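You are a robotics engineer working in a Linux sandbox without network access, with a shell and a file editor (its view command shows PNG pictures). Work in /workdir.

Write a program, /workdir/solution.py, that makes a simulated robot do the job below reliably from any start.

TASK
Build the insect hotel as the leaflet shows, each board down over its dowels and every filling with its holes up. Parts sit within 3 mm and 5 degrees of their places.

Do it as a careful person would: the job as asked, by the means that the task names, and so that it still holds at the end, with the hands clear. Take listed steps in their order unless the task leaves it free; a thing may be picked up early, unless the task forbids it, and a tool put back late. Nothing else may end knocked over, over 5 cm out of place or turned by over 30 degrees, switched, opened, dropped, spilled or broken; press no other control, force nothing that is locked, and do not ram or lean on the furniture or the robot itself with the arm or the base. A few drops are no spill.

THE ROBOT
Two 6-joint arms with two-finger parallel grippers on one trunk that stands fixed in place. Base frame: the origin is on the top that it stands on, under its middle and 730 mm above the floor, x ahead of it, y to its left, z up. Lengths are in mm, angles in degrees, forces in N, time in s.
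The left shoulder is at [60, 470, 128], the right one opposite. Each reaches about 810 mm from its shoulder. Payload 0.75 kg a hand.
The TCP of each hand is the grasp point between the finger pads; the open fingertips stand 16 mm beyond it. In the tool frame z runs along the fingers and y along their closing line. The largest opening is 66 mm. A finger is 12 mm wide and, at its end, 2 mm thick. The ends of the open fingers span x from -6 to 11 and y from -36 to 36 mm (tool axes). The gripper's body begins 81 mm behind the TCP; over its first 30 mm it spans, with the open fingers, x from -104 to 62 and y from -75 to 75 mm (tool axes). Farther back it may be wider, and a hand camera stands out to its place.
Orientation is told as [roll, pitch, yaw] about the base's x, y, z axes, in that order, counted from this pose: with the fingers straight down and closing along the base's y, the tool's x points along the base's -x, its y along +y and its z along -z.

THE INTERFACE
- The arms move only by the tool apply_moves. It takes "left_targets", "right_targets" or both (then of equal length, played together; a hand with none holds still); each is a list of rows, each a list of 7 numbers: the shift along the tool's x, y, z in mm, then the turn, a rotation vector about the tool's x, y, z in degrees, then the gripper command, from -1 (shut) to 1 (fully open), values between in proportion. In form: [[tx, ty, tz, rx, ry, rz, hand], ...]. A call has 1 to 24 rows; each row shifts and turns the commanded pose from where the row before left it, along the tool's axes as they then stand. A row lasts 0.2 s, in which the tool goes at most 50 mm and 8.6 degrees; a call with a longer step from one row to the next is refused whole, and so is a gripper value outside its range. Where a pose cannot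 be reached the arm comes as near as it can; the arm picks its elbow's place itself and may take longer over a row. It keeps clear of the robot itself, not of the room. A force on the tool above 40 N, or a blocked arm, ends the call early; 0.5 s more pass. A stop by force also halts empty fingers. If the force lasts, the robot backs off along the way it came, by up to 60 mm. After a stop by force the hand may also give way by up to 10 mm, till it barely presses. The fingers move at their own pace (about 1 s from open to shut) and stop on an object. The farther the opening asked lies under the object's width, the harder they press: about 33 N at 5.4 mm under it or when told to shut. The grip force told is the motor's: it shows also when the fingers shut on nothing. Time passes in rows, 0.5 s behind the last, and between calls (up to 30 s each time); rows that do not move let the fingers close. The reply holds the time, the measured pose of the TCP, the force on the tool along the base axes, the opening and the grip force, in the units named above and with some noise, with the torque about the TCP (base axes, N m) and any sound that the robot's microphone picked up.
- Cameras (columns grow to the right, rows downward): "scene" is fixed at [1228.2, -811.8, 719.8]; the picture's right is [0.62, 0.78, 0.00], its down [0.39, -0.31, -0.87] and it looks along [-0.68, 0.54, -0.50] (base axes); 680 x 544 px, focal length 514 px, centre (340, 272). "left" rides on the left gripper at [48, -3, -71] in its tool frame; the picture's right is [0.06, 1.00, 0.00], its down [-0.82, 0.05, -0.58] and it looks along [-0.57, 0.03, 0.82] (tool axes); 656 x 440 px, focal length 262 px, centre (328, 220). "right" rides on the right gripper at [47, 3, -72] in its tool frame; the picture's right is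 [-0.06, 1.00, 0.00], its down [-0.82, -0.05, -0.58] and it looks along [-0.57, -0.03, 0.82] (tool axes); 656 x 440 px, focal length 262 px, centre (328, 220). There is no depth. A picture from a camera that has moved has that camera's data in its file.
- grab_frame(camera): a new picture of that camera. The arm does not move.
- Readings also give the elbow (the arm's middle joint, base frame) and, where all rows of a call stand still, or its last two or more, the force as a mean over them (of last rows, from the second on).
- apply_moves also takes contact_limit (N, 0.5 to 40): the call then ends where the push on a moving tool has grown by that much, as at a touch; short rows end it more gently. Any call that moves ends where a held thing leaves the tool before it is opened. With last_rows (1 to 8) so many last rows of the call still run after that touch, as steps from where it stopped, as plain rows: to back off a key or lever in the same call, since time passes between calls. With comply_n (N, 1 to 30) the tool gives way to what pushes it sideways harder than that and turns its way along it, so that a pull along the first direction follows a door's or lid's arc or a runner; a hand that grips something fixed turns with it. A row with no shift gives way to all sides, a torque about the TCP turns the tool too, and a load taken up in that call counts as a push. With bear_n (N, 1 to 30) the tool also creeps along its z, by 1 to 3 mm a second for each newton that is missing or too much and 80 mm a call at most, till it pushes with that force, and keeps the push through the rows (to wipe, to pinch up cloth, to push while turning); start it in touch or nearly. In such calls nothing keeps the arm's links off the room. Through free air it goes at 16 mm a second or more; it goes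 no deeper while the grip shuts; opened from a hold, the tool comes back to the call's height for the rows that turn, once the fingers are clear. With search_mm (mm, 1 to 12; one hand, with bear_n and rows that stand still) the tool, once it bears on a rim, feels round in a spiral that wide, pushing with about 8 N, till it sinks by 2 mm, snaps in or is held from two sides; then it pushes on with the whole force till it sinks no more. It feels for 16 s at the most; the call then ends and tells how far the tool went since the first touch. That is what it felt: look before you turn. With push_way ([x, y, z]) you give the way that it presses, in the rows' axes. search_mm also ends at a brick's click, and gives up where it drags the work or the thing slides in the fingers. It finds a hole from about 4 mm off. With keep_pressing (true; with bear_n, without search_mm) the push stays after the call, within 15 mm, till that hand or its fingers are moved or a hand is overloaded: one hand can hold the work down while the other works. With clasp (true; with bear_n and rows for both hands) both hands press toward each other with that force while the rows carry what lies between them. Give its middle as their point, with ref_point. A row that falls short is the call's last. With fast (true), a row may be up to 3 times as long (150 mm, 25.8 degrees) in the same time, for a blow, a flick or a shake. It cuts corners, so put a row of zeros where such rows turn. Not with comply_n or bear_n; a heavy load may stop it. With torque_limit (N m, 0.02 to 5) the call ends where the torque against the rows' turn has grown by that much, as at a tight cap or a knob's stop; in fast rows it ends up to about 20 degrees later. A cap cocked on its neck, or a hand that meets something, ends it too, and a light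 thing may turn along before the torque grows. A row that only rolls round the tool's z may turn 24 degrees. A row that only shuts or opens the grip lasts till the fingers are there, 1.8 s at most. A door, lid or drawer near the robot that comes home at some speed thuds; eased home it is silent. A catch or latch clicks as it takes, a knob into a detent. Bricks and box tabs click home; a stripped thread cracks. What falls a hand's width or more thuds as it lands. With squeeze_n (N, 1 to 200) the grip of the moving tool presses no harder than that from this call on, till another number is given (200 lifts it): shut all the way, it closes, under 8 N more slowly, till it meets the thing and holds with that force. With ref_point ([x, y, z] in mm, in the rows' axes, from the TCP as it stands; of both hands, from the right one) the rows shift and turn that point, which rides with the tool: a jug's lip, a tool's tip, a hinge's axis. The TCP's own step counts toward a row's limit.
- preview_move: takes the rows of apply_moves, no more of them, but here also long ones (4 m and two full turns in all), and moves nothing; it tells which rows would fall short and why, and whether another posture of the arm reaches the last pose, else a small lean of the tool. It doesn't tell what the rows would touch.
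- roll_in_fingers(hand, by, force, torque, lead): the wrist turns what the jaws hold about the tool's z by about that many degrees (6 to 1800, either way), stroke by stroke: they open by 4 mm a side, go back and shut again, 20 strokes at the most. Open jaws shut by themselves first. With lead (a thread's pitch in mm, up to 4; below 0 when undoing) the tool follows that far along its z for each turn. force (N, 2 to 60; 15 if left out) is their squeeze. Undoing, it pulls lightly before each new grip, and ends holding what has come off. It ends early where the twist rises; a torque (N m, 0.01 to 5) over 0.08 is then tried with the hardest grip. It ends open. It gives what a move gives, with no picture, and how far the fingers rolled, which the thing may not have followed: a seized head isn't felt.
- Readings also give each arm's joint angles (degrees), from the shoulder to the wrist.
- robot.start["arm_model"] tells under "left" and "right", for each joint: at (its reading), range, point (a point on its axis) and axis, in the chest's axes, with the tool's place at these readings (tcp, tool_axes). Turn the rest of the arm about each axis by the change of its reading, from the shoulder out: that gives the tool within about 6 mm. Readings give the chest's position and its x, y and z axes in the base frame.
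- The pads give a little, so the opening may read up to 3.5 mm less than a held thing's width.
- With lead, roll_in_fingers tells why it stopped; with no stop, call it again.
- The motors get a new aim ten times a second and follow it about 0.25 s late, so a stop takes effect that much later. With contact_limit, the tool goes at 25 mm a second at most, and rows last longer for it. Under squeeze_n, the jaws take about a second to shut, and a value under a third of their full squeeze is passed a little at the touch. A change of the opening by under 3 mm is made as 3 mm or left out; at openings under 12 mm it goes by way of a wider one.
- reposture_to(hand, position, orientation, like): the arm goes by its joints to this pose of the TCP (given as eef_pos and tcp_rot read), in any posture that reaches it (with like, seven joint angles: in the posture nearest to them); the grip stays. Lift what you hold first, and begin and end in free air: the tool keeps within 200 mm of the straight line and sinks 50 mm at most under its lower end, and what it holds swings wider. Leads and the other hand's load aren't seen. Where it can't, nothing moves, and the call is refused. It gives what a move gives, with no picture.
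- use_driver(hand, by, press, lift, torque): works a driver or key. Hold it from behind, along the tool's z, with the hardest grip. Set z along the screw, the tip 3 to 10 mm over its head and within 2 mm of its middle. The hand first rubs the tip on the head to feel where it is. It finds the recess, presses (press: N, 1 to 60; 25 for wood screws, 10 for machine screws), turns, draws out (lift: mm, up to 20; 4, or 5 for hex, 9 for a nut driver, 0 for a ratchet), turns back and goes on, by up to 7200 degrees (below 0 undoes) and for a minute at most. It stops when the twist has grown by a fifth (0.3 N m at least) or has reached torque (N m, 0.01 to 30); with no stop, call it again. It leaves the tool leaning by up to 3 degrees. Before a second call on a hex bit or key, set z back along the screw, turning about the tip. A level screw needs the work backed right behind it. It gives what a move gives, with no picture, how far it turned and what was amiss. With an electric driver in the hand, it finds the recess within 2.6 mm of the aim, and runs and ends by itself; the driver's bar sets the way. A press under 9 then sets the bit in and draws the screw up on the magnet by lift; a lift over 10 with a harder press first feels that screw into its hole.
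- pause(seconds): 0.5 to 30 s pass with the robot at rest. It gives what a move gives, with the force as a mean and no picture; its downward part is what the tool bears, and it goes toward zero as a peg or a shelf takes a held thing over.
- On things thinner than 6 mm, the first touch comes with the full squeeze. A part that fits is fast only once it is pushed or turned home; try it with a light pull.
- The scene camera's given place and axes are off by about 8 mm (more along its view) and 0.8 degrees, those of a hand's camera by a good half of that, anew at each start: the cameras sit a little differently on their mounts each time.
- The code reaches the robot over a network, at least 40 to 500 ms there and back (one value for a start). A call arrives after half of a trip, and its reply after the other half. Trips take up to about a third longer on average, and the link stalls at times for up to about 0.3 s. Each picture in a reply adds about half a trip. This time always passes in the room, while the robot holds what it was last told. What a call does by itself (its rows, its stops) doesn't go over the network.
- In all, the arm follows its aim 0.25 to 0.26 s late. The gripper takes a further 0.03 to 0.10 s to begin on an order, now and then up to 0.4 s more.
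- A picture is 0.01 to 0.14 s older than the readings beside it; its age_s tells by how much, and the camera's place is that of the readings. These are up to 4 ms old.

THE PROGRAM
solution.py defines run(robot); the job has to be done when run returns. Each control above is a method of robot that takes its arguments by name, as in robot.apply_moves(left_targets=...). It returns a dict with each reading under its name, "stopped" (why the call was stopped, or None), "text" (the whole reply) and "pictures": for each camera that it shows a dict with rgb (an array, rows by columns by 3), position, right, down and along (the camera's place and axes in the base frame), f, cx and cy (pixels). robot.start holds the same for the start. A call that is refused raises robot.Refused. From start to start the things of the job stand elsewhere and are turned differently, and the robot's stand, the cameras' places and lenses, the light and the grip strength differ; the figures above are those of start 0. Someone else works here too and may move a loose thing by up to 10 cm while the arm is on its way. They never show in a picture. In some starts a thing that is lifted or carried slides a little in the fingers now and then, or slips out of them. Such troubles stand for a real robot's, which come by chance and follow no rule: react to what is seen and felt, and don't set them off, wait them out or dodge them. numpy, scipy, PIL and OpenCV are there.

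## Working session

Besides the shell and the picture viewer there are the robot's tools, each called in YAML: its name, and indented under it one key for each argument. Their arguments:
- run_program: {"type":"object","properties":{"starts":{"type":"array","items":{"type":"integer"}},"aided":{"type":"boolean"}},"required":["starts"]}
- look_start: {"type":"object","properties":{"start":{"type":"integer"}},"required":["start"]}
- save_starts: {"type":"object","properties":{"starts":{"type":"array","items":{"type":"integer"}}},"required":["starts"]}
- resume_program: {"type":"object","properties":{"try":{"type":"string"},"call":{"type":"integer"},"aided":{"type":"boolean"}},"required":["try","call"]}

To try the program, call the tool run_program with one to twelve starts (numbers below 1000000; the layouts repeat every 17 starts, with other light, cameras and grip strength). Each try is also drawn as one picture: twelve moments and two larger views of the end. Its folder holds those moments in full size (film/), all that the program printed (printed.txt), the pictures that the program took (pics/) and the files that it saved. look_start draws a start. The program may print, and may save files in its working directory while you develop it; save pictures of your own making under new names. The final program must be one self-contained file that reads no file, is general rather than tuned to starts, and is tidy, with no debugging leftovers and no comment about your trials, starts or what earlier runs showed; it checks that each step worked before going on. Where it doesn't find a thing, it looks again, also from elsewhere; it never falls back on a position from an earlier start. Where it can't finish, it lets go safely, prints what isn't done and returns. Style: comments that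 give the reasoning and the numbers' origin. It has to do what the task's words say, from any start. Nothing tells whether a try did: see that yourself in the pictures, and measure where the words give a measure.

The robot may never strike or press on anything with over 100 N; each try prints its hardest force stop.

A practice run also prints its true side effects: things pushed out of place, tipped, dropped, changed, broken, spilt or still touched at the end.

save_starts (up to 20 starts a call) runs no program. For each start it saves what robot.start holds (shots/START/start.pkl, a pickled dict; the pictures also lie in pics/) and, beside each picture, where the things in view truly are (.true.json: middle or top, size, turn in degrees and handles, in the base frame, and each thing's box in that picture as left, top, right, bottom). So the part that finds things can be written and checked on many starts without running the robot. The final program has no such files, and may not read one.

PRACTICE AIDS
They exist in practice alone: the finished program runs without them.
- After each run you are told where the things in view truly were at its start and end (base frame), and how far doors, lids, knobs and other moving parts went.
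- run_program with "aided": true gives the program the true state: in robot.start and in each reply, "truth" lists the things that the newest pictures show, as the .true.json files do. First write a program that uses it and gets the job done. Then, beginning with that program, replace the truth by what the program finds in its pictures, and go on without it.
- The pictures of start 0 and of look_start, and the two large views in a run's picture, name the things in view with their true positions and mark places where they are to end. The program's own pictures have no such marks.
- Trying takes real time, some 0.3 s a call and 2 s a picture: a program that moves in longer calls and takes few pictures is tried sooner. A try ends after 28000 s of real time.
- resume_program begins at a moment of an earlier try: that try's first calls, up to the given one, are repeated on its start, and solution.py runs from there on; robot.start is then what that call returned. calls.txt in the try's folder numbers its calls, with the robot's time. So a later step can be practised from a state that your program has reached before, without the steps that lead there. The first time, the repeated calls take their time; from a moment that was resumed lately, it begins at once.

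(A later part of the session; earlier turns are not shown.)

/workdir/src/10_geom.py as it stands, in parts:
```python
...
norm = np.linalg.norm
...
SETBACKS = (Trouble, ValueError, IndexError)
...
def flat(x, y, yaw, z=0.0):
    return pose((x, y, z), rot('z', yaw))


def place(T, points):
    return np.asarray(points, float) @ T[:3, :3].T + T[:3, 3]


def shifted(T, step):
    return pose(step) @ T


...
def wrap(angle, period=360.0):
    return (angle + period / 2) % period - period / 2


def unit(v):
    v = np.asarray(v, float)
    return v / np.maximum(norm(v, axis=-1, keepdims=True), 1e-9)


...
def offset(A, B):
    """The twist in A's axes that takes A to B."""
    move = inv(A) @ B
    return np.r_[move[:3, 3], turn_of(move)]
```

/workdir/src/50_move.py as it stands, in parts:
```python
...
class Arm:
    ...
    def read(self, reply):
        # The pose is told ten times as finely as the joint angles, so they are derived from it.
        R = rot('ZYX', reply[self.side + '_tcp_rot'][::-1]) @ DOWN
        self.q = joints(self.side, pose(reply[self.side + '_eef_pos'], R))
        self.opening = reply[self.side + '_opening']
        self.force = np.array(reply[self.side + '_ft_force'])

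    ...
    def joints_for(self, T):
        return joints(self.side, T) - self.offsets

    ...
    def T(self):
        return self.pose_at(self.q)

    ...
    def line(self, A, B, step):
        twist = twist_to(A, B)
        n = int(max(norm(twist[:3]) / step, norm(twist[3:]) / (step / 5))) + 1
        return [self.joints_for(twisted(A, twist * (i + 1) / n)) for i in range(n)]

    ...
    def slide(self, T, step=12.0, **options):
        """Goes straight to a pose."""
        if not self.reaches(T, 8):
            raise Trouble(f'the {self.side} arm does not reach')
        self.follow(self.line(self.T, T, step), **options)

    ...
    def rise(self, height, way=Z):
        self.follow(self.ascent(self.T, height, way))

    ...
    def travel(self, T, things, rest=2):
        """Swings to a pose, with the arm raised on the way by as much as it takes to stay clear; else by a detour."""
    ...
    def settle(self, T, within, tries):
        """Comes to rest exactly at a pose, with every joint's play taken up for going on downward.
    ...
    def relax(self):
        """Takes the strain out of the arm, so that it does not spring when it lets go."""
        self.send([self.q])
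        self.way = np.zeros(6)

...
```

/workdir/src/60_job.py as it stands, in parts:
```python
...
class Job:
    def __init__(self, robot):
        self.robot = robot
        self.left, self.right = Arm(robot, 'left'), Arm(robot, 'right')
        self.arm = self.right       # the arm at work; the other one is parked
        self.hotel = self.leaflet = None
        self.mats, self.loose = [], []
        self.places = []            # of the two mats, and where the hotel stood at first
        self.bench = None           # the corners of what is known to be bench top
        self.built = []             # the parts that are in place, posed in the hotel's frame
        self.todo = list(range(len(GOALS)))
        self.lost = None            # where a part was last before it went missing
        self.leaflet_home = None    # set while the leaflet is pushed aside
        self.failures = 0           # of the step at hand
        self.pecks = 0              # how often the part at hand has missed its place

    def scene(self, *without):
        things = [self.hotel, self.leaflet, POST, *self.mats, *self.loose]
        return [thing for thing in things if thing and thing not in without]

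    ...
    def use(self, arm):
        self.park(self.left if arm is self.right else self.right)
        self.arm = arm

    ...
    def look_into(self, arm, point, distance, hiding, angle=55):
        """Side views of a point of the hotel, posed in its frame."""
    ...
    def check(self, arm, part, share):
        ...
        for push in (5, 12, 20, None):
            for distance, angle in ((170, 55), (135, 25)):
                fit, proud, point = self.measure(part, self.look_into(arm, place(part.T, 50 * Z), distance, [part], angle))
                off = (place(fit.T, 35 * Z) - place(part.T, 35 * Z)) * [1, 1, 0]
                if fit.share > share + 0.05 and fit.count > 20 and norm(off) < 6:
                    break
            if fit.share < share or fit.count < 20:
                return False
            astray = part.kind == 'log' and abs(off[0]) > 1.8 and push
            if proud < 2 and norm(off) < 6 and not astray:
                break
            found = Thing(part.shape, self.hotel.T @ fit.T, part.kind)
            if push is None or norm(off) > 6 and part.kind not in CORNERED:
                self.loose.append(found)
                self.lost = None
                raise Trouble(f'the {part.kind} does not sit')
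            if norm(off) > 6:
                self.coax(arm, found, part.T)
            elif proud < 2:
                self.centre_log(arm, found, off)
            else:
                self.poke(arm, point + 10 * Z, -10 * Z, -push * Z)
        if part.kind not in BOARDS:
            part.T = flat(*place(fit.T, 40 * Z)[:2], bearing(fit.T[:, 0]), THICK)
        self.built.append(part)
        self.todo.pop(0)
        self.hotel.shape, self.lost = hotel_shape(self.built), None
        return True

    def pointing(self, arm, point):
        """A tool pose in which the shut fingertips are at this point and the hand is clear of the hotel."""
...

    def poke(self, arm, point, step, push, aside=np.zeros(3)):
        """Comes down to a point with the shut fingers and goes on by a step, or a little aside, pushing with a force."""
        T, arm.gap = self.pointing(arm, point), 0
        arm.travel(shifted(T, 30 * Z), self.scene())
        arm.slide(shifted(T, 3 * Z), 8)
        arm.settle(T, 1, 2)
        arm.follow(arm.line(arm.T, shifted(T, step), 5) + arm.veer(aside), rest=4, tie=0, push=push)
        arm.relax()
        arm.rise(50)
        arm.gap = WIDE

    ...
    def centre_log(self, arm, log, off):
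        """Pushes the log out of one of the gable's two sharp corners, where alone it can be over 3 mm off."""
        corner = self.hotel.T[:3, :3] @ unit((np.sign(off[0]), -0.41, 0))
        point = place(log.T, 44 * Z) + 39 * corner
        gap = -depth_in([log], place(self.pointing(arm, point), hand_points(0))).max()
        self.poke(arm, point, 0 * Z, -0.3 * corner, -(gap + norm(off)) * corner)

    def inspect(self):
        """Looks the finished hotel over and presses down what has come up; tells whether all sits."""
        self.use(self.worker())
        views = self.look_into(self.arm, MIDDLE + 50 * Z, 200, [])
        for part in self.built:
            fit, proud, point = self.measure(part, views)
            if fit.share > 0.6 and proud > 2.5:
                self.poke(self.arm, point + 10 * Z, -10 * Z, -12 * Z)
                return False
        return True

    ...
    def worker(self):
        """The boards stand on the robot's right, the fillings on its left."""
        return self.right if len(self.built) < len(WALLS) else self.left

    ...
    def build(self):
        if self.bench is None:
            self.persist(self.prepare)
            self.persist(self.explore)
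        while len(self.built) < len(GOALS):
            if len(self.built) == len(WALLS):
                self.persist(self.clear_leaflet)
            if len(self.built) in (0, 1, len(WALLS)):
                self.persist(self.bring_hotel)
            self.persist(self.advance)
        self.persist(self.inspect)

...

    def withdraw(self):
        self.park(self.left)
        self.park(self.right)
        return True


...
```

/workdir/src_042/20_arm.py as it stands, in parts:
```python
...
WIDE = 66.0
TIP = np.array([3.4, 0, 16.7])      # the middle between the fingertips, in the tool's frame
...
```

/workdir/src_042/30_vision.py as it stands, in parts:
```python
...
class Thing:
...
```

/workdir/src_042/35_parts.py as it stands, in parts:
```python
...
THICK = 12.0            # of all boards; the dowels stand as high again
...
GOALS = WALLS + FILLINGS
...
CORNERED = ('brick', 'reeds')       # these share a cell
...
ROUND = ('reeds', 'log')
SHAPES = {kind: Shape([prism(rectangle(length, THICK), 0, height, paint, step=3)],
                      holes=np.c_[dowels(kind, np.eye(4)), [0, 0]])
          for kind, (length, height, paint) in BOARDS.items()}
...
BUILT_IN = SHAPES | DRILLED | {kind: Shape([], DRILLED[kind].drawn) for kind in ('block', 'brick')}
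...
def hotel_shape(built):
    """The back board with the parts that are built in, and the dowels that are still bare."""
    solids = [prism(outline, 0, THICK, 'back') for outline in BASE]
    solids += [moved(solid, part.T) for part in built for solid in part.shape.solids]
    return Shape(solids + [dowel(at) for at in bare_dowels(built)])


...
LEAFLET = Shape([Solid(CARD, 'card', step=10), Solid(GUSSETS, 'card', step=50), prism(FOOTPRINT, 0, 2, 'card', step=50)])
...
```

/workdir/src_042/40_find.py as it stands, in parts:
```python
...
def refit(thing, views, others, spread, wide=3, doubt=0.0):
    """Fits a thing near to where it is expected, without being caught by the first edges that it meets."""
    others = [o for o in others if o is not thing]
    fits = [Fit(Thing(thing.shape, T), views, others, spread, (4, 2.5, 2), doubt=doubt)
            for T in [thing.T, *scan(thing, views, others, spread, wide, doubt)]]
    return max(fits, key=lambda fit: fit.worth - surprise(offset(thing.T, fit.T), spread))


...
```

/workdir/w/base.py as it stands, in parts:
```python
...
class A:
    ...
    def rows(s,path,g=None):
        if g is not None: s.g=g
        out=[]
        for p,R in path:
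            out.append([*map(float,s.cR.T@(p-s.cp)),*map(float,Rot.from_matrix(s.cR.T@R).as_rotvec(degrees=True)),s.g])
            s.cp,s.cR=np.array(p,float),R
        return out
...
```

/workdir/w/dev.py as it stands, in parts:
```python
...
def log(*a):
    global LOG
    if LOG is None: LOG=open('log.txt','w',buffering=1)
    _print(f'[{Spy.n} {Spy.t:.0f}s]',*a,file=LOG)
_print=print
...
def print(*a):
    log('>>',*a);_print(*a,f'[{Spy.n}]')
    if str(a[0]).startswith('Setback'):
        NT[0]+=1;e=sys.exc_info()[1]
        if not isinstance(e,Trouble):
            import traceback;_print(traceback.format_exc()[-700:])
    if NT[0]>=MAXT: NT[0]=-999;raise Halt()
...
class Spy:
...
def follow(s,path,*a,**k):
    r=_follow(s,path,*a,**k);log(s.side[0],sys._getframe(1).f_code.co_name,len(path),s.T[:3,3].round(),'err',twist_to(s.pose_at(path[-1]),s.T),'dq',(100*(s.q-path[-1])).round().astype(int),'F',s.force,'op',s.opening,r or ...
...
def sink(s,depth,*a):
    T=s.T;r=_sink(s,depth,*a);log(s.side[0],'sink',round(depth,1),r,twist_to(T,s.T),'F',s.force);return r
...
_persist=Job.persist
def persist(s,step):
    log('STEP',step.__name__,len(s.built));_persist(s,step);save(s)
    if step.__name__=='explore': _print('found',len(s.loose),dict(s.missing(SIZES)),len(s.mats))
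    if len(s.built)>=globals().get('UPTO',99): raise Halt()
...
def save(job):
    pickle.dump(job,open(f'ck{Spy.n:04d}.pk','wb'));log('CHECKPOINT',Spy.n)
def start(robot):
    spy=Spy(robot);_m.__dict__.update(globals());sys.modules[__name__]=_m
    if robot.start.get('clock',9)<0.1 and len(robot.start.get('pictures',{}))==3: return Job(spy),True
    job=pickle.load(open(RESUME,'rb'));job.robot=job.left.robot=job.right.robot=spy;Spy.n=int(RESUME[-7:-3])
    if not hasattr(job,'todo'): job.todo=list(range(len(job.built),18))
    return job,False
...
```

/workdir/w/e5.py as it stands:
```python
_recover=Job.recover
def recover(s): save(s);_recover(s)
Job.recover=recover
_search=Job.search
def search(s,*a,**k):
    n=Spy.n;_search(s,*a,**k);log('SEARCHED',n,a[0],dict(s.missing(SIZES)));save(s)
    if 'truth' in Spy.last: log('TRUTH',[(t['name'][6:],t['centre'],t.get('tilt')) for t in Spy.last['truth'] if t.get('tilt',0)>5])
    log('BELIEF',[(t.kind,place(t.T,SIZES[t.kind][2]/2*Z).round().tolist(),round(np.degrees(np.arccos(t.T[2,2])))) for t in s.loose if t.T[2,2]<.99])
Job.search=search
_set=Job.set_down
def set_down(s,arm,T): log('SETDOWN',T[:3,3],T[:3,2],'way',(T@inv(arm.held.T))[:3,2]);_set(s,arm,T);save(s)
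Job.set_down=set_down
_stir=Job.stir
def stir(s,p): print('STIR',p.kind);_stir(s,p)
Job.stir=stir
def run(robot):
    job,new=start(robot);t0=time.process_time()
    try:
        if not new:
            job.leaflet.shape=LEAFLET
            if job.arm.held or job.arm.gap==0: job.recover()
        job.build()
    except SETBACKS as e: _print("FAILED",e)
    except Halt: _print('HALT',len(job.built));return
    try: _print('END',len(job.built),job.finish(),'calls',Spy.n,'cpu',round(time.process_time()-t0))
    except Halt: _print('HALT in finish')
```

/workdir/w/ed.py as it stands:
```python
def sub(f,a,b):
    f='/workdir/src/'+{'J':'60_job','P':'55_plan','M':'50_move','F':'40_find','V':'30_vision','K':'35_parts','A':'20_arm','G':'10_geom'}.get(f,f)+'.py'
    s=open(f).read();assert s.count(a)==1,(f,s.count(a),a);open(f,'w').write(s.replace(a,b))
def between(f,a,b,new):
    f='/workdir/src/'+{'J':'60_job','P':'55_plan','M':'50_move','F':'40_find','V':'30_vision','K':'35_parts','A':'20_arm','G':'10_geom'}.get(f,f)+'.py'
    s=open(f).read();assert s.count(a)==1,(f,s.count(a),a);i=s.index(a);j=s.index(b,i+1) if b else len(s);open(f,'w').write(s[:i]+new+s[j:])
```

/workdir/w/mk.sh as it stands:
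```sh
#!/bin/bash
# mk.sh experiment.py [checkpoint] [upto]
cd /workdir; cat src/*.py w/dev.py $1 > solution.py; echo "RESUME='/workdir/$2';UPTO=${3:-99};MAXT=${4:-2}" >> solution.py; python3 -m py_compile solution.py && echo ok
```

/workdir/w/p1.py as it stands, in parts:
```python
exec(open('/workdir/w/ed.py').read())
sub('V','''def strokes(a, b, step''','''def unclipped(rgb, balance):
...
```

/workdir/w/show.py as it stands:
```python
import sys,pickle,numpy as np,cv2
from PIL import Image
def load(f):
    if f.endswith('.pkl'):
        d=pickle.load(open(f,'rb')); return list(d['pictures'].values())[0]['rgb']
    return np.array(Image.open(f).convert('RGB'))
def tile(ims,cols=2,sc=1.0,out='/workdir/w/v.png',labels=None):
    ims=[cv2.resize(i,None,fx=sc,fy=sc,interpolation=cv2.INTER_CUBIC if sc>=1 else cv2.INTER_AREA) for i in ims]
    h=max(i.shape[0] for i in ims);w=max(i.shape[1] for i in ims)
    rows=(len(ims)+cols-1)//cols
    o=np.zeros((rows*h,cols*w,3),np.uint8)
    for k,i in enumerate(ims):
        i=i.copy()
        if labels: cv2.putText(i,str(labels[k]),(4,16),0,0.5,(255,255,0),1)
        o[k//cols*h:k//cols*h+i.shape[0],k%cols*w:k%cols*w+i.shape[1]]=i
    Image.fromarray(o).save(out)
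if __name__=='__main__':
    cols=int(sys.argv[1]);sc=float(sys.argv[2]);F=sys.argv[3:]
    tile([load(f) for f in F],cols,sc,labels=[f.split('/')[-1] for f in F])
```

```bash
cd /workdir && ls runs/044_start513/pics/*.png | sed 's/.*\///' | sort -n | tail -16 | tr '\n' ' '; tail -42 runs/044_start513/calls.txt | awk '{printf "%s %s %s; ", $1,$2,substr($4,1,5)}'; echo; for d in runs/042_start*; do echo $d; grep -E "RESULT (check|inspect) (log|reeds)|l poke" $d/log.txt | cut -c1-120 | tail -11; done 2>/dev/null | head -140
```

```text
820_left.png 822_left.png 824_left.png 832_left.png 835_left.png 841_left.png 847_left.png 849_left.png 858_left.png 860_left.png 869_left.png 872_left.png 881_left.png 883_left.png 886_left.png 888_left.png 790 1418.8 apply; 791 1418.9 grab_; 792 1424.3 apply; 793 1425.9 apply; 794 1427.9 apply; 795 1429.9 apply; 796 1431.7 apply; 797 1432.5 apply; 798 1434.2 apply; 799 1437.5 apply; 800 1437.6 grab_; 801 1442.5 apply; 802 1442.6 grab_; 803 1448.1 apply; 804 1449.7 apply; 805 1451.7 apply; 806 1453.7 apply; 807 1455.5 apply; 808 1456.2 apply; 809 1458.0 apply; 810 1461.3 apply; 811 1461.4 grab_; 812 1466.3 apply; 813 1466.4 grab_; 814 1471.9 apply; 815 1473.5 apply; 816 1475.5 apply; 817 1477.5 apply; 818 1479.2 apply; 819 1480.0 apply; 820 1481.9 apply; 821 1485.1 apply; 822 1485.2 grab_; 823 1489.7 apply; 824 1489.8 grab_; 825 1496.2 apply; 826 1497.4 apply; 827 1497.5 grab_; 828 1501.8 apply; 829 1501.8 grab_; 830 1506.1 apply; 831 1511.1 apply; 
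runs/042_start340
[802 1574s] RESULT check reeds [-0.7  0.5 -0.9  1.2  0.4  0.5] -0.7 0.73
[833 1638s] RESULT check reeds [-1.  -1.4 -0.7 -0.5  0.7  0.3] -0.6 0.79
[861 1695s] RESULT check reeds [ 1.1  1.9 -0.7  1.   0.4 -0.1] -0.5 0.62
[895 1772s] RESULT check reeds [ 0.6  0.6  0.6 -0.1 -0.3 -0. ] 0.6 0.8
[934 1847s] RESULT check log [-1.2  0.8  0.2 -0.3  0.2  0.2] 0.7 0.68
[938 1856s] RESULT inspect reeds [ 0.6 -0.2  0.2  0.1  0.3  0.1] 0.3 0.79
[938 1856s] RESULT inspect reeds [-0.1  0.6 -1.5 -0.3  1.   0.2] -1.4 0.58
[938 1856s] RESULT inspect reeds [-0.6 -0.2  0.5  0.2  0.4  0.3] 0.6 0.66
[938 1856s] RESULT inspect reeds [ 0.5 -0.7 -0.9 -0.6 -1.2  0.1] -0.8 0.7
[938 1856s] RESULT inspect log [ 0.  -0.2  0.4 -0.2  0.1 -0. ] 0.9 0.68
runs/042_start343
[917 1738s] RESULT check reeds [-0.3 -1.  -0.1 -0.7  1.2  0.4] 0.1 0.68
[1000 1906s] RESULT check reeds [ 0.4 -0.5 -2.  -0.   0.6 -0.1] -2.0 0.72
[1030 1969s] RESULT check log [ 1.1 -0.1  0.6  0.3 -0.1 -0.4] 1.1 0.58
[1034 1978s] RESULT inspect reeds [ 1.2 -0.8 -2.1  0.7  0.9 -0.1] -1.9 0.59
[1034 1978s] RESULT inspect reeds [-1.2 -0.3  7.1  0.8 -0.6  0.2] 7.2 0.62
[1038 1990s] l poke 3 [468. -11.  81.] err [-3.4  3.6 -4.6  1.3  0.6 -0.1] dq [-14  -7  63  45  81  -7] F [ 5.6 -7.  23.
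[1044 1998s] RESULT inspect reeds [-0.   0.5  0.4  0.5  0.9  0. ] 0.5 0.66
[1044 1998s] RESULT inspect reeds [-0.5 -0.1 -6.6  0.6 -1.3  0.2] -6.5 0.76
[1044 1998s] RESULT inspect reeds [-0.3  0.1 -0.5 -0.2  1.4  0.1] -0.3 0.61
[1044 1998s] RESULT inspect reeds [-0.5  0.4  0.2 -0.5 -0.2 -0. ] 0.3 0.67
[1044 1998s] RESULT inspect log [-0.2  0.5  1.  -0.1 -0.5  0. ] 1.6 0.51
runs/042_start344
[883 1752s] l poke 1 [400. -94.  75.] err [ 0.1 -0.   3.  -0.1 -0.3 -0.3] dq [  1 -22 -12   3  19  31] F [  5.5 -10.6   
[889 1762s] RESULT check log [-1.9 -2.   0.6  0.1 -0.2 -0. ] 1.1 0.62
[894 1774s] l poke 1 [404. -92.  73.] err [ 3.3  2.3  0.9  0.5 -0.6 -0. ] dq [ 16   4 -40  81  42   1] F [-1.3  0.1 -3.2
[900 1785s] RESULT check log [ 2.   0.9  0.3 -0.1  0.   0.4] 0.8 0.7
[904 1794s] l poke 1 [437. -48.  76.] err [-0.9 -4.   1.5  0.  -0.2 -0.3] dq [ -31   83 -183   13   91   -1] F [-0.7  2.
[911 1811s] RESULT check log [-2.9 -2.5  0.6 -0.   0.7  0.2] 1.3 0.67
[915 1821s] RESULT inspect reeds [ 0.8 -0.4 -3.1 -0.9  1.1 -0.1] -2.9 0.68
[915 1821s] RESULT inspect reeds [ 0.5  0.3 -1.5 -0.4  0.9  0. ] -1.4 0.61
[915 1821s] RESULT inspect reeds [ 0.3  0.4 -1.8  0.3  1.   0. ] -1.6 0.69
[915 1821s] RESULT inspect reeds [ 0.6  2.4 -6.2 -0.4  1.7 -0.1] -5.9 0.68
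[915 1821s] RESULT inspect log [-0.2  0.1  0.8  0.2 -0.   0.3] 1.3 0.66
runs/042_start346
[762 1478s] RESULT check reeds [-1.8  2.  -0.2  1.9  0.6 -0.3] 0.1 0.81
[792 1532s] RESULT check reeds [-0.6  0.5 -0.6  1.3  0.3 -0. ] -0.4 0.92
[843 1632s] RESULT check reeds [-0.9  0.6  0.   0.2 -0.2 -0.4] 0.0 0.81
[897 1736s] RESULT check reeds [ 0.3 -0.6 -0.5  0.7  0.3  0.2] -0.4 0.8
[926 1792s] RESULT check log [ 1.2  0.6  0.   0.3  0.4 -0.3] 0.6 0.78
[930 1803s] RESULT inspect reeds [ 0.6 -1.1 -0.5  0.7  0.6 -0. ] -0.4 0.67
[930 1803s] RESULT inspect reeds [ 1.2  0.7 -0.7  0.4  0.8 -0. ] -0.6 0.81
[930 1803s] RESULT inspect reeds [ 0.4 -0.5  0.4  0.7 -0.5 -0. ] 0.5 0.86
[930 1803s] RESULT inspect reeds [ 1.   0.1 -0.9  0.6  0.4  0. ] -0.8 0.83
[930 1803s] RESULT inspect log [-0.7  0.4  0.2  0.3  0.9 -0.3] 0.9 0.64
runs/042_start347
[638 1209s] RESULT check reeds [ 0.5  2.2 -4.4  1.2 -0.4 -0. ] -4.3 0.62
[666 1266s] RESULT check reeds [-0.1  1.1 -1.   0.9  0.8  0.2] -0.9 0.61
[695 1324s] RESULT check reeds [-0.1  0.6  0.1  0.1  0.4  0. ] 0.2 0.67
[726 1384s] RESULT check reeds [ 0.2 -0.5 -0.4  0.3 -0.   0.1] -0.4 0.66
[757 1444s] RESULT check log [ 2.   1.2  0.4  0.6 -0.1 -0.1] 1.0 0.64
[761 1456s] RESULT inspect reeds [ 0.3 -0.9 -0.5  0.7  0.5  0.2] -0.4 0.7
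[761 1456s] RESULT inspect reeds [-0.4 -0.8  0.2 -0.3 -0.5 -0.1] 0.3 0.69
[761 1456s] RESULT inspect reeds [ 0.3  0.1 -1.6  1.1  0.3 -0.3] -1.5 0.69
[761 1456s] RESULT inspect reeds [-0.7 -0.2  0.5 -0.9  0.2 -0.1] 0.6 0.74
[761 1456s] RESULT inspect log [ 0.  -0.8 -0.4 -1.4  0.1  0.1] 0.4 0.52
runs/042_start348
[878 1614s] RESULT check reeds [ 0.  -0.3  0.3  0.2  0.3 -0. ] 0.4 0.82
[906 1668s] RESULT check log [-1.7  0.6  0.5  0.9  0.2  0.2] 1.2 0.69
[910 1678s] RESULT inspect reeds [ 0.1 -2.2 -0.1  0.8  0.2  0. ] 0.0 0.92
[910 1678s] RESULT inspect reeds [-1.5 -0.7 -0.3 -0.2  2.3 -0. ] -0.0 0.9
[910 1678s] RESULT inspect reeds [ 1.  -1.6  5.5  0.7  0.2  0. ] 5.6 0.76
[915 1692s] l poke 3 [431. -51.  80.] err [-3.9  3.7 -3.2  1.1  0.8 -0. ] dq [-11 -23  58   8 104 -11] F [ 6.7 -8.2 24.1
[921 1702s] RESULT inspect reeds [ 0.3 -1.9 -0.1  0.7  0.2 -0.1] -0.0 0.89
[921 1702s] RESULT inspect reeds [ 0.1 -0.4 -0.5  0.2  1.2  0. ] -0.4 0.79
[921 1702s] RESULT inspect reeds [-0.2  0.  -0.   0.5  0.2  0. ] 0.0 0.76
[921 1702s] RESULT inspect reeds [-0.3  0.2  0.1  0.2  0.3 -0.1] 0.2 0.82
[921 1702s] RESULT inspect log [-0.3 -0.5  0.1 -0.2  0.7 -0.1] 0.7 0.64
runs/042_start349
[811 1708s] RESULT check reeds [ 0.1  0.4 -1.1  0.4  0.7 -0.1] -1.0 0.74
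[839 1763s] RESULT check reeds [ 0.1  1.6 -0.4  0.4  0.4  0. ] -0.3 0.82
[867 1819s] RESULT check reeds [ 0.7 -0.8 -1.4 -1.   1.9 -0.2] -1.1 0.79
[922 1928s] RESULT check reeds [-0.9  0.4  0.   1.1 -1.2  0.5] 0.2 0.81
[949 1981s] RESULT check log [-0.9 -1.7  0.4 -0.2  0.3  0.1] 0.9 0.67
[953 1992s] RESULT inspect reeds [-0.4  0.8 -0.   0.6  0.4  0. ] 0.1 0.91
[953 1992s] RESULT inspect reeds [ 0.3  0.3 -0.4  0.6  1.2 -0.1] -0.2 0.82
[953 1992s] RESULT inspect reeds [-0.9 -0.5 -0.1 -0.2  0.2  0. ] -0.1 0.95
[953 1992s] RESULT inspect reeds [ 0.3 -1.9  0.1 -1.6 -0.5 -0. ] 0.3 0.86
[953 1992s] RESULT inspect log [-0.  -0.2  0.1 -0.1  0.3  0.2] 0.6 0.73
runs/042_start351
[677 1143s] RESULT check reeds [-0.3  0.5 -0.7  0.9  0.7  0.1] -0.6 0.74
[705 1192s] RESULT check reeds [-1.9 -1.6 -0.9  0.1  2.  -0.4] -0.7 0.67
[736 1243s] RESULT check reeds [ 0.7 -0.3  0.3 -0.1  0.3 -0.1] 0.3 0.73
[861 1472s] RESULT check reeds [-1.8 -0.1 -0.   0.4 -0.6 -0.2] 0.1 0.7
[890 1526s] RESULT check log [-2.1  1.3  0.6  0.5  0.2 -0.1] 1.2 0.67
[894 1537s] RESULT inspect reeds [ 0.3 -0.2 -0.1 -0.2  0.4 -0. ] -0.0 0.91
[894 1537s] RESULT inspect reeds [-1.7 -1.7  1.7  0.  -0.  -0. ] 1.7 0.74
[894 1537s] RESULT inspect reeds [ 1.7 -0.1 -1.   0.   0.6  0.1] -1.0 0.81
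[894 1537s] RESULT inspect reeds [-0.1  0.  -0.5  0.3  0.6 -0.2] -0.4 0.76
[894 1537s] RESULT inspect log [-0.3  0.1  0.2  0.2  0.4 -0.4] 0.7 0.52
runs/042_start353
runs/042_start354
[861 1538s] RESULT check reeds [-0.9 -1.2 -0.5 -0.4  0.9 -0.1] -0.4 0.77
[891 1596s] RESULT check reeds [-3.5  3.7 -0.5  0.2  0.5 -0.1] -0.4 0.74
[932 1669s] RESULT check reeds [ 0.5 -1.9  0.1 -1.3  0.6 -0.1] 0.3 0.89
[961 1720s] RESULT check reeds [ 1.1 -0.1  0.2 -0.4  0.1 -0.1] 0.3 0.73
[991 1776s] RESULT check log [-1.4 -0.6  0.1 -0.3 -0.1 -0. ] 0.6 0.71
[995 1787s] RESULT inspect reeds [-0.5  0.3 -0.6 -1.   1.7 -0.1] -0.3 0.78
[995 1787s] RESULT inspect reeds [ 0.3  0.1 -1.5  0.1  0.3  0. ] -1.4 0.81
[995 1787s] RESULT inspect reeds [ 0.6 -0.6 -3.3 -0.9  0.6 -0.2] -3.2 0.74
[995 1787s] RESULT inspect reeds [ 0.3  0.5  0.2  0.2 -0.4  0. ] 0.2 0.76
[995 1787s] RESULT inspect log [ 1.1  0.3  0.2  0.5 -1.1  0.7] 1.0 0.71
runs/042_start355
[649 1204s] RESULT check reeds [ 0.3  0.5 -0.   0.3  0.3 -0.3] 0.0 0.86
[677 1254s] RESULT check reeds [-0.1  0.3 -0.4 -0.1  0.8  0. ] -0.3 0.8
[705 1308s] RESULT check reeds [-0.5 -0.4 -1.7  0.5  1.3 -0. ] -1.5 0.87
[761 1424s] RESULT check reeds [-0.1 -1.   0.3 -0.7 -0.2 -0.1] 0.4 0.83
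[789 1483s] RESULT check log [-0.3 -1.1  0.2  0.5  0.  -0.1] 0.8 0.68
[793 1495s] RESULT inspect reeds [-0.7 -0.4  0.1  0.   0.4 -0.1] 0.2 0.76
[793 1495s] RESULT inspect reeds [-0.5 -0.8 -0.2  0.7  0.6  0. ] -0.1 0.85
[793 1495s] RESULT inspect reeds [-0.5  0.5 -0.7  0.3  0.5  0. ] -0.7 0.77
[793 1495s] RESULT inspect reeds [ 0.6  0.8 -0.6 -0.8 -0.3 -0.1] -0.5 0.84
[793 1495s] RESULT inspect log [-0.7  0.3  0.1  0.3  0.6 -0.3] 0.8 0.63
```

```bash
cd /workdir && for d in runs/042_start3{40,44,47,51,54}; do echo == $d; awk '/TAKE log/{p=1} p' $d/log.txt | grep -E "TAKE|AIM|lean_in|insert|grip|RESULT check|poke|CHECKP|l rise" | cut -c1-170 | head -24; done; ls runs/042_start344/ck* | tail -5
```

```text
== runs/042_start340
[895 1772s] TAKE log [452.1 320.7   8.3] [-0. -0.  1.] grip 1311 [-2.1 -2.1 40. ] way [-0.5 -0.5 -0.7] skew 0 fam 9
[902 1786s] l grip 0 55.7
[903 1789s] l rise 7 [454. 325. 153.] err [-0.9 -0.8  2.  -0.3  0.2 -0.3] dq [ -7   0 -21 -26  49   0] F [ 0.3  0.  -4.7] op 55.7 
[905 1794s] AIM foot [ -4.3 -40.9  83.3] up [ 1.6 -1.8] yaw -44.3 max 85.2
[908 1799s] AIM foot [ 2.2 -2.9 72.5] up [-0.3  5.1] yaw 44.7 max 75.7
[914 1813s] l lean_in 13 [519. -55. 127.] err [ 2.9  2.6  8.9 -0.4 -0.7  0.4] dq [ 22 -79  14  55  -9 -34] F [  9.1 -10.5   0.9] op 55.2 
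[915 1813s] AIM foot [-3.   2.7 64.3] up [-0.3 -1.3] yaw -44.2 max 65.7
[918 1816s] AIM foot [-0.4 -2.8 79.8] up [0.1 4.8] yaw -44.0 max 82.8
[925 1832s] l lean_in 13 [520. -56. 110.] err [ 2.2  2.3 -2.7  0.1 -0.3  0.4] dq [ 15  -3  61  61 -65 -43] F [  9.2 -11.1  -1.2] op 55.2 
[926 1832s] AIM foot [-3.4  5.2 47.3] up [-0.1 -0.1] yaw -44.3 max 48.1
[927 1836s] l insert 8 [514. -55.  66.] err [ 0.3 -1.3  3.7 -0.4 -0.2  0.1] dq [ -3 -14 -26 -10  -3  -9] F [1.1 1.1 3. ] op 55.2 
[929 1838s] l grip 65.2 65.2
[930 1840s] l rise 4 [514. -57. 125.] err [ 0.3 -0.7  2.1 -0.1  0.   0.1] dq [ -4  11 -57   7  40 -25] F [ 0.4  0.8 -3.6] op 65.2 
[934 1847s] RESULT check log [-1.2  0.8  0.2 -0.3  0.2  0.2] 0.7 0.68
[934 1847s] CHECKPOINT 934
[938 1856s] CHECKPOINT 938
[939 1862s] l rise 4 [482.  57. 189.] err [-1.1  1.8 -0.5  0.1  0.5  0.4] dq [ 13 -81 165 -14 -45 -19] F [ 1.1 -0.7 -2.7] op 65.2 
[939 1862s] CHECKPOINT 939
[939 1862s] CHECKPOINT 939
[940 1867s] CHECKPOINT 940
== runs/042_start344
[828 1648s] TAKE log [643.3 241.5   5.7] [-0.  0.  1.] grip 1884 [ 2.3 -1.3 40. ] way [ 0.6 -0.4 -0.7] skew 0 fam 8
[838 1669s] l grip 0 55.4
[839 1672s] l rise 7 [636. 249. 149.] err [ 0.3  3.6 -4.5  0.3  0.7 -0.1] dq [ 42  36  -4 -32  51  64] F [-1.9  0.3 -5.1] op 55.4 
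[841 1676s] AIM foot [  2.5 -45.8  86.2] up [ 1.2 -1.1] yaw 30.3 max 87.7
[844 1680s] AIM foot [ 0.9 -0.2 73.9] up [0.4 4.2] yaw 30.4 max 76.7
[850 1694s] l lean_in 13 [431. -78. 133.] err [-0.9 -1.2  9.9 -0.6 -0.6 -0.3] dq [-16 -77 -11  17  -3  14] F [ 3.9 -7.8  0.1] op 55.4 
[851 1694s] AIM foot [ 1.9  4.3 64.7] up [-0.9 -1.5] yaw 29.6 max 66.3
[854 1697s] AIM foot [ 2.6 -2.8 76.4] up [-0.2  5. ] yaw 30.3 max 79.6
[860 1711s] l lean_in 13 [430. -78. 124.] err [-0.2 -1.7  1.6 -0.  -0.1 -0.1] dq [-10  24 -73 -11  40  24] F [  8.1 -11.4  -1.1] op 55.4 
[861 1711s] AIM foot [ 1.1  2.9 55.9] up [-0.6 -0.7] yaw 29.7 max 57.0
[864 1715s] AIM foot [ 4.2 -1.2 78.4] up [-0.1  5.1] yaw 30.0 max 81.6
[869 1727s] l lean_in 13 [428. -78. 119.] err [-2.1 -0.7  1.8 -0.4 -0.4 -0.1] dq [-26 -52  83  63 -70 -72] F [  7.7 -12.2  -0.6] op 55.4 
[870 1727s] AIM foot [ 2.3  2.  51. ] up [-0.8 -0.4] yaw 30.2 max 52.2
[871 1730s] l insert 9 [424. -78.  72.] err [-1.9 -2.2  4.5 -0.5 -0.6 -0. ] dq [-36 -39  19  87 -29 -91] F [ 1.2 -0.3  1.2] op 55.4 
[873 1733s] l grip 65.4 65.3
[874 1735s] l rise 4 [421. -82. 130.] err [-1.6 -1.9  2.6 -0.3 -0.3  0.2] dq [-31  -1 -31  47  16 -62] F [ 0.9  1.5 -3.2] op 65.3 
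[878 1740s] RESULT check log [-4.1 -3.1  0.6 -0.2  0.1  0.5] 1.1 0.69
[883 1752s] l poke 1 [400. -94.  75.] err [ 0.1 -0.   3.  -0.1 -0.3 -0.3] dq [  1 -22 -12   3  19  31] F [  5.5 -10.6   2.5] op 0.0 
[885 1755s] l rise 4 [398. -90. 116.] err [-1.7  2.9 -9.4  1.5  0.2 -0.4] dq [-11  33  61  65  47  14] F [-0.8  1.8 -4.3] op 0.0 
[889 1762s] RESULT check log [-1.9 -2.   0.6  0.1 -0.2 -0. ] 1.1 0.62
[894 1774s] l poke 1 [404. -92.  73.] err [ 3.3  2.3  0.9  0.5 -0.6 -0. ] dq [ 16   4 -40  81  42   1] F [-1.3  0.1 -3.2] op 0.0 
[896 1777s] l rise 4 [403. -91. 124.] err [-0.6  0.4 -0.5  0.5  0.2  0.1] dq [  -8   59 -120   29  103  -44] F [-8.8 11.1 -3.1] op 0.0 
[900 1785s] RESULT check log [ 2.   0.9  0.3 -0.1  0.   0.4] 0.8 0.7
[904 1794s] l poke 1 [437. -48.  76.] err [-0.9 -4.   1.5  0.  -0.2 -0.3] dq [ -31   83 -183   13   91   -1] F [-0.7  2.6  1.3] op 0.0 
== runs/042_start347
[726 1384s] TAKE log [701.  194.2   8.6] [-0.  0.  1.] grip 1883 [ 2.  -1.2 40. ] way [ 0.5 -0.3 -0.8] skew 0 fam 7
[736 1404s] l grip 0 55.2
[737 1406s] l rise 7 [699. 195. 156.] err [ 0.5 -0.4  1.4  0.4 -0.1  0.2] dq [ -17   81 -190   65  116  -41] F [ 9.9 -3.6 -0.2] op 55.2 
[739 1410s] AIM foot [46.1  1.5 85.9] up [1.  1.1] yaw 29.7 max 87.3
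[742 1414s] AIM foot [ 0.3  0.1 73.5] up [-0.3  5. ] yaw 30.4 max 76.7
[748 1428s] l lean_in 13 [248.  11. 115.] err [-1.5 -0.9  1.6  0.3  0.2 -0.5] dq [-14  13 -64  34  92 -29] F [-3.8  4.5 -1. ] op 55.2 
[749 1428s] AIM foot [ 0.3  6.8 49.6] up [-0.7  0.4] yaw 28.6 max 50.7
[750 1430s] l insert 5 [255.  12.  90.] err [ 0.9  0.3  1.9 -0.   0.1  0. ] dq [ 18 -11 -21   3  40  -8] F [ 0.2 -0.1  1.3] op 55.2 
[752 1432s] l grip 65.2 65.2
[753 1434s] l rise 4 [254.  12. 150.] err [-0.8  0.2  4.8  0.1  0.  -0.3] dq [ -2 -29 -56  30  92 -31] F [ 0.5 -0.4 -3.9] op 65.2 
[757 1444s] RESULT check log [ 2.   1.2  0.4  0.6 -0.1 -0.1] 1.0 0.64
[757 1444s] CHECKPOINT 757
[761 1456s] CHECKPOINT 761
[762 1460s] l rise 3 [346.  48. 192.] err [ 0.8  1.9  1.5  0.6 -0.4  0.2] dq [ -9  -8 -32  80  52 -41] F [ 0.4 -1.7 -2.7] op 65.2 
[762 1460s] CHECKPOINT 762
[771 1478s] l grip 0 2.6
[791 1504s] l grip 12.6 12.7
[792 1506s] l rise 5 [130. 350. 303.] err [ 2.3  0.5  0.2 -0.3  0.8  0.2] dq [165 -46 -17 -46 -85 104] F [ 2.4  1.7 -4.1] op 12.7 
[797 1520s] CHECKPOINT 797
[799 1527s] CHECKPOINT 799
== runs/042_start351
[861 1472s] TAKE log [576.8 210.8   8.3] [-0. -0.  1.] grip 1880 [ 1.2 -0.7 40. ] way [ 0.3 -0.2 -0.9] skew 0 fam 4
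[870 1488s] l grip 0 55.2
[871 1490s] l rise 7 [574. 208. 156.] err [-2.6 -2.   0.3 -0.1  0.7 -0.1] dq [-17  14 -43 -39  91  -1] F [ 0.8  0.1 -5.6] op 55.2 
[873 1493s] AIM foot [15.6 43.8 88.5] up [-0.6  0.2] yaw 14.9 max 89.5
[876 1497s] AIM foot [-1.  -3.8 72. ] up [-0.2  5.7] yaw 15.0 max 75.5
[881 1507s] l lean_in 13 [305.  62. 117.] err [-0.3  1.5  2.3  0.1  0.4 -0.1] dq [ 21 -23 -20 -44  76  43] F [-3.3  5.5 -1.8] op 55.2 
[882 1507s] AIM foot [-0.9  7.8 48.3] up [-0.1 -0.9] yaw 14.6 max 49.4
[883 1514s] l insert 4 [310.  59.  95.] err [ 1.2  1.4 -0.4  0.1 -0.  -0.1] dq [21 -2  7 -1  6 33] F [-1.3  1.3  0.8] op 55.2 
[885 1516s] l grip 65.2 65.1
[886 1518s] l rise 4 [309.  60. 154.] err [ 0.3  0.7  4.6  0.2  0.1 -0.1] dq [  9 -18 -70  -1 107  18] F [ 0.3 -0.6 -4. ] op 65.1 
[890 1526s] RESULT check log [-2.1  1.3  0.6  0.5  0.2 -0.1] 1.2 0.67
[890 1526s] CHECKPOINT 890
[894 1537s] CHECKPOINT 894
[895 1542s] l rise 3 [376.  71. 192.] err [ 1.2  2.9  2.   0.5 -0.1  0.1] dq [ 17 -13 -28  44  62 -17] F [-0.3 -0.2 -3. ] op 65.1 
[895 1542s] CHECKPOINT 895
[905 1560s] l grip 0 2.5
[921 1578s] l grip 12.5 12.7
[922 1580s] l rise 5 [ 91. 324. 309.] err [ 2.8  1.2  1.6 -0.2  0.2  0.3] dq [ 63 -49 -10  16   0  51] F [ 3.3  1.7 -4.2] op 12.7 
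[926 1591s] CHECKPOINT 926
[927 1595s] CHECKPOINT 927
== runs/042_start354
[961 1720s] TAKE log [529.4 319.5   8.9] [-0. -0.  1.] grip 1962 [ 1.3 -0.3 40. ] way [ 0.3 -0.1 -0.9] skew 0 fam 4
[969 1734s] l grip 0 55.2
[970 1737s] l rise 7 [526. 322. 158.] err [-1.7  0.4  4.5 -0.4  0.1 -0. ] dq [ 18 -53 -13 -61  62  38] F [ 0.3  0.9 -4.4] op 55.2 
[972 1740s] AIM foot [40.1 18.4 79.8] up [-1.5 -0. ] yaw -44.5 max 81.2
[975 1744s] AIM foot [-2.7 -4.3 75.5] up [0.5 5.3] yaw 44.8 max 78.8
[981 1756s] l lean_in 13 [408.  26. 114.] err [-2.  -2.   0.2  0.1  0.7 -0.4] dq [ -8  35 -76 -70  81  55] F [-5.9  7.  -1.8] op 55.2 
[982 1756s] AIM foot [ 0.3  7.8 48.1] up [-1.1 -0.2] yaw 44.3 max 49.4
[983 1763s] l insert 4 [415.  29.  91.] err [-0.6 -0.6 -1.4 -0.1  0.7  0.4] dq [  7  31 -35 -56  39 -14] F [ 1.6 -2.1  1.8] op 55.2 
[985 1765s] l grip 65.2 65.2
[986 1766s] l rise 4 [416.  30. 151.] err [ 0.9 -0.1  3.9 -0.2  0.3 -0.3] dq [ 24   9 -92 -57  84  68] F [-0.2  0.4 -3.5] op 65.2 
[991 1776s] RESULT check log [-1.4 -0.6  0.1 -0.3 -0.1 -0. ] 0.6 0.71
[991 1776s] CHECKPOINT 991
[995 1787s] CHECKPOINT 995
[996 1791s] l rise 3 [493. 114. 189.] err [ 0.6  0.9 -1.4  0.2  0.3  0.7] dq [  9  13   0   6   6 -68] F [-11.6   6.8  -4.9] op 65.2 
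[996 1791s] CHECKPOINT 996
[996 1791s] CHECKPOINT 996
[997 1796s] CHECKPOINT 997
runs/042_start344/ck0911.pk
runs/042_start344/ck0915.pk
runs/042_start344/ck0916.pk
runs/042_start344/ck0945.pk
runs/042_start344/ck0946.pk
```

```bash
cd /workdir && export OMP_NUM_THREADS=1 OPENBLAS_NUM_THREADS=1 && cat > w/meas4.py <<'E'
exec(open('/workdir/w/lib.py').read())
np.set_printoptions(precision=1)
built=[Thing(SHAPES[k],T.copy(),k) for k,T in GOALS]
def rich():
    sh=SHAPES['reeds']
    return sh
for name,spread,wide,doubt in (('fixed',(1.5,1.5,.2,.2,.2,.2),2,.4),('fixed,nodoubt',(1.5,1.5,.2,.2,.2,.2),2,0),('z.5',(1.5,1.5,.6,.3,.3,.2),2,.4)):
  E=[];rows=[]
  for f in sorted(glob.glob('/tmp/end5*.pk')):
    V,tr=pickle.load(open(f,'rb'));V=[v for v in V if v.share>.5][-2:];row=[]
    for p in built[13:]:
        rest=Thing(hotel_shape([o for o in built if o is not p]),np.eye(4))
        fit=refit(Thing(BUILT_IN[p.kind],p.T,p.kind),V,[rest],spread,wide,doubt);top=(place(fit.T,50*Z)-place(p.T,50*Z))[:2]
        t=[a-p.T[:2,3] for a in tr if norm(a-p.T[:2,3])<8]
        if t: E.append(top-t[0])
        row.append(f'{top}'+(f'({t[0]})' if t else ''))
    rows.append(f[-6:-3]+' '+' '.join(row))
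  print(name,np.mean(E,0).round(2).tolist(),np.std(E,0).round(2).tolist(),np.sort(norm(E,axis=1))[-5:])
  if name=='fixed': print('\n'.join(rows))
E
python3 w/meas4.py
```

```text
fixed [0.23, 0.03] [0.47, 0.53] [0.8 0.9 1.1 1.2 1.8]
510 [-0.8 -0.6]([-0.9 -0.9]) [-0.6  0.7] [ 0.3 -0.5] [-1.   0.6]([-1.3  0.4]) [-0.9 -1.4]
511 [-0.8 -0.5]([-0.6 -0.2]) [-0.7 -1.2] [-0.  0.] [-0.8 -1.8]([-1.1 -1.3]) [ 0.8 -0.5]
512 [-0.3 -0.3] [-0.6  0.6]([-1.   0.7]) [0.7 2.1]([1.1 2.5]) [0.2 0.8] [1.7 1.2]
513 [-0.2  1.2]([-1.3  1.2]) [-0.5  0.4] [ 0.  -0.2]([ 0.4 -1. ]) [-0.2  0.3] [-3.   0.4]
514 [0.1 0. ]([0.5 0.6]) [-0.4 -0.4] [0.4 0.1]([0.4 0.6]) [ 0.1 -0.3] [-0.1  2.7]
516 [ 0.8 -0.7] [0.5 0.4]([ 1.  -0.2]) [ 0.  -0.6]([ 0.5 -0.4]) [0.6 0. ] [0.7 1.7]
517 [-0.6 -0.3] [-1.1  0.1] [-1.4 -0.9]([-1.8 -1.3]) [-2.1 -0.6]([-2.  -1.2]) [-0.6 -1.3]
518 [-0.6 -0.1]([-0.9 -0.8]) [ 0.2 -0.8] [-1.3 -0.4] [-1.  -1.2]([-2.  -2.7]) [1.1 0.4]
519 [-0.4 -0.3]([-1.1 -0.1]) [-0.   0.5]([-0.7  0.9]) [-0.7 -0.7] [-1.3 -0.1] [0.4 1.3]
520 [-0.7 -0.2] [-0.9 -0.4]([-1.   0.4]) [-0.  -0.1] [ 0.5 -0.4]([-0.6 -0.5]) [-0.4 -0.9]
521 [-0.4 -0.9] [-0.6 -2.1] [0.2 0.8]([-0.3  0.6]) [ 0.1 -0.6]([0. 0.]) [0.1 1.7]
522 [-0.1 -0.2]([-0.4 -0.4]) [-0.5 -0.4] [-1.4 -0.8]([-1.8 -0.7]) [-0.1 -0.7] [ 1.3 -0.6]
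fixed,nodoubt [0.19, -0.11] [0.37, 0.49] [0.8 0.9 0.9 1.2 1.2]
z.5 [0.13, 0.0] [0.5, 0.42] [0.8 0.9 0.9 1.1 1.4]
```

```bash
cd /workdir && rm -rf src_044 && cp -r src src_044 && python3 - <<'E'
exec(open('/workdir/w/ed.py').read())
between('J','    def poke(self, arm, point, step, push, aside=np.zeros(3)):','    def inspect(self):','''    def point_at(self, arm, point):
        """Comes down to a point with the shut fingers."""
        T, arm.gap = self.pointing(arm, point), 0
        arm.travel(shifted(T, 30 * Z), self.scene())
        arm.slide(shifted(T, 3 * Z), 8)
        arm.settle(T, 1, 2)
        return T

    def leave(self, arm):
        arm.relax()
        arm.rise(50)
        arm.gap = WIDE

    def poke(self, arm, point, step, push):
        """From a point, the shut fingers go on by a step, pushing with a force."""
        T = self.point_at(arm, point)
        arm.follow(arm.line(arm.T, shifted(T, step), 5), rest=4, tie=0, push=push)
        self.leave(arm)

    def coax(self, arm, part, goal):
        """Draws a filling that stands loose in its cell to its place. Pressed at its hind edge, it does not tip.

        It goes with the fingertips, so the pull on the soft arm is raised little by little till they have come far enough.
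        """
        top = place(part.T, 50 * Z)
        way = (place(self.hotel.T @ goal, 50 * Z) - top) * [1, 1, 0]
        self.point_at(arm, top - 8 * unit(way) + 2 * Z)
        arm.sink(7)
        end, push = shifted(arm.T, way), -3 * Z
        for _ in range(40):
            rest = (place(end, TIP) - place(arm.T, TIP)) * [1, 1, 0]
            if rest @ unit(way) < 0.4:
                break
            push = push + 0.1 * unit(rest)
            arm.follow([arm.joints_for(shifted(end, min(0.6 + 0.15 * norm(rest), norm(rest)) * unit(rest) - rest))], tie=0, push=push)
        self.leave(arm)

    def stray(self, kind):
        """Of the round fillings of a kind that are built in, the one that is farthest off: how far, itself and its goal."""
        parts, found = [part for part in self.built if part.kind == kind], []
        centre = np.mean([place(part.T, 50 * Z) for part in parts], 0)
        views = self.look_into(self.arm, centre, 150, [], 35 + wrap(13 * self.failures, 30))
        for part in parts:
            goal = min((T for other, T in GOALS if other == kind), key=lambda T: norm((T - part.T)[:3, 3]))
            rest = Thing(hotel_shape([other for other in self.built if other is not part]), np.eye(4))
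            # It is known to sit, so only its shift is sought.
            fit = refit(Thing(BUILT_IN[kind], goal), views, [rest], (1.5, 1.5, 0.3, 0.2, 0.2, 0.2), 2.5)
            if fit.share > 0.4 and fit.count > 20:
                part.T = flat(*place(fit.T, 50 * Z)[:2], 0, THICK)
            found.append((norm((part.T - goal)[:3, 3]), part, goal))
        self.hotel.shape = hotel_shape(self.built)
        return max(found, key=lambda f: f[0])

    def true_up(self, kind):
        """Reeds and log have more room than the 3 mm that are allowed; tells whether they are well within these."""
        self.use(self.worker())
        off, part, goal = self.stray(kind)
        # The pictures tell it to about 0.4 mm.
        if off < min(1.9 + 0.1 * self.failures, 2.6):
            return True
        if self.failures > 12:
            self.faults.append(f'the {kind} stays {off:.1f} mm off its place')
            return True
        self.coax(self.arm, Thing(part.shape, self.hotel.T @ part.T), goal)
        self.failures += 1
        return False

''')
sub('J','''            astray = part.kind == 'log' and abs(off[0]) > 1.8 and push
            if proud < 2 and norm(off) < 6 and not astray:
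                break
            found = Thing(part.shape, self.hotel.T @ fit.T, part.kind)
            if push is None or norm(off) > 6 and part.kind not in CORNERED:
''','''            if proud < 2 and norm(off) < 6:
                break
            found = Thing(part.shape, self.hotel.T @ fit.T, part.kind)
            if push is None or norm(off) > 6 and part.kind not in CORNERED + ROUND:
''')
sub('J','''            elif proud < 2:
                self.centre_log(arm, found, off)
''','')
sub('J','''        self.pecks = 0              # how often the part at hand has missed its place
''','''        self.pecks = 0              # how often the part at hand has missed its place
        self.faults = []            # what could not be done
''')
between('J','            self.persist(self.advance)\n','    def withdraw(self):','''            if len(self.built) == len(GOALS) - 1:
                self.persist(functools.partial(self.true_up, 'reeds'))
            self.persist(self.advance)
        self.persist(self.inspect)
        for kind in ROUND:
            self.persist(functools.partial(self.true_up, kind))

    def finish(self):
        """Frees the hands, puts the leaflet back and parks the arms."""
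        for step in (self.free_hand, self.return_leaflet, self.withdraw):
            try:
                self.persist(step)
            except SETBACKS as error:
                self.faults.append(f'{step.__name__.replace("_", " ")}: {error}')

''')
between('J','def run(robot):',None,'''def run(robot):
    job = Job(robot)
    try:
        job.build()
    except SETBACKS as error:
        job.faults.append(f'{error}; not built in: {", ".join(GOALS[n][0] for n in job.todo) or "none"}')
    job.finish()
    print('Not done: ' + '; '.join(job.faults) if job.faults else 'The insect hotel is built.')
''')
s=open('w/dev.py').read()
s=s.replace("log('STEP',step.__name__,len(s.built));_persist(s,step);save(s)\n    if step.__name__=='explore'","log('STEP',getattr(step,'__name__','true_up'),len(s.built));_persist(s,step);save(s)\n    if getattr(step,'__name__','')=='explore'")
s=s.replace("    if not hasattr(job,'todo')","    job.faults=[]\n    if not hasattr(job,'todo')")
s+='''_stray=Job.stray
def stray(s,kind):
    r=_stray(s,kind);log('STRAY',kind,round(r[0],1),[(p.T[:2,3]-min((T for o,T in GOALS if o==kind),key=lambda T:norm((T-p.T)[:3,3]))[:2,3]).round(1).tolist() for p in s.built if p.kind==kind]);return r
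Job.stray=stray
'''
open('w/dev.py','w').write(s)
s=open('w/e5.py').read().replace("job.finish(),","job.finish(),job.faults,");open('w/e5.py','w').write(s)
E
cat > w/e8.py <<'E'
def run(robot):
    job,new=start(robot);job.leaflet.shape=LEAFLET;job.failures=0;arm=job.left;job.use(arm);rng=np.random.default_rng(1)
    try:
      for target in [(0,0),(3,-1.2),(0,0),(0,2.4),(0,0),(-3,-1.2),(0,0)]:
        off,part,goal=job.stray('log');before=(part.T-goal)[:2,3];n=Spy.n
        job.coax(arm,Thing(part.shape,job.hotel.T@part.T),shifted(goal,(*target,0)));n=Spy.n-n;H=job.hotel.T
        off,part,goal=job.stray('log');_print('log',before,'->',target,(part.T-goal)[:2,3],n,offset(H,job.hotel.T)[[0,1,5]])
      for k in (13,14,15,16):
        part=job.built[k];goal=min((T for o,T in GOALS if o=='reeds'),key=lambda T:norm((T-part.T)[:3,3]));c=np.sign(goal[:3,3]-(33,-33,12))
        for target in (-2.2*c,0.5*c):
          job.stray('reeds');before=(part.T-goal)[:2,3];n=Spy.n
          job.coax(arm,Thing(part.shape,job.hotel.T@part.T),shifted(goal,target));n=Spy.n-n
          job.stray('reeds');_print('reeds',before,'->',target[:2],(part.T-goal)[:2,3],n)
    except Trouble as e: _print('T',e)
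E
bash w/mk.sh w/e8.py runs/042_start344/ck0911.pk 99 8; sed -n 909,912p runs/042_start344/calls.txt
```

```text
ok
909 1807.9 s grab_frame
910 1811.1 s apply_moves
911 1811.4 s grab_frame
912 1815.7 s apply_moves
```

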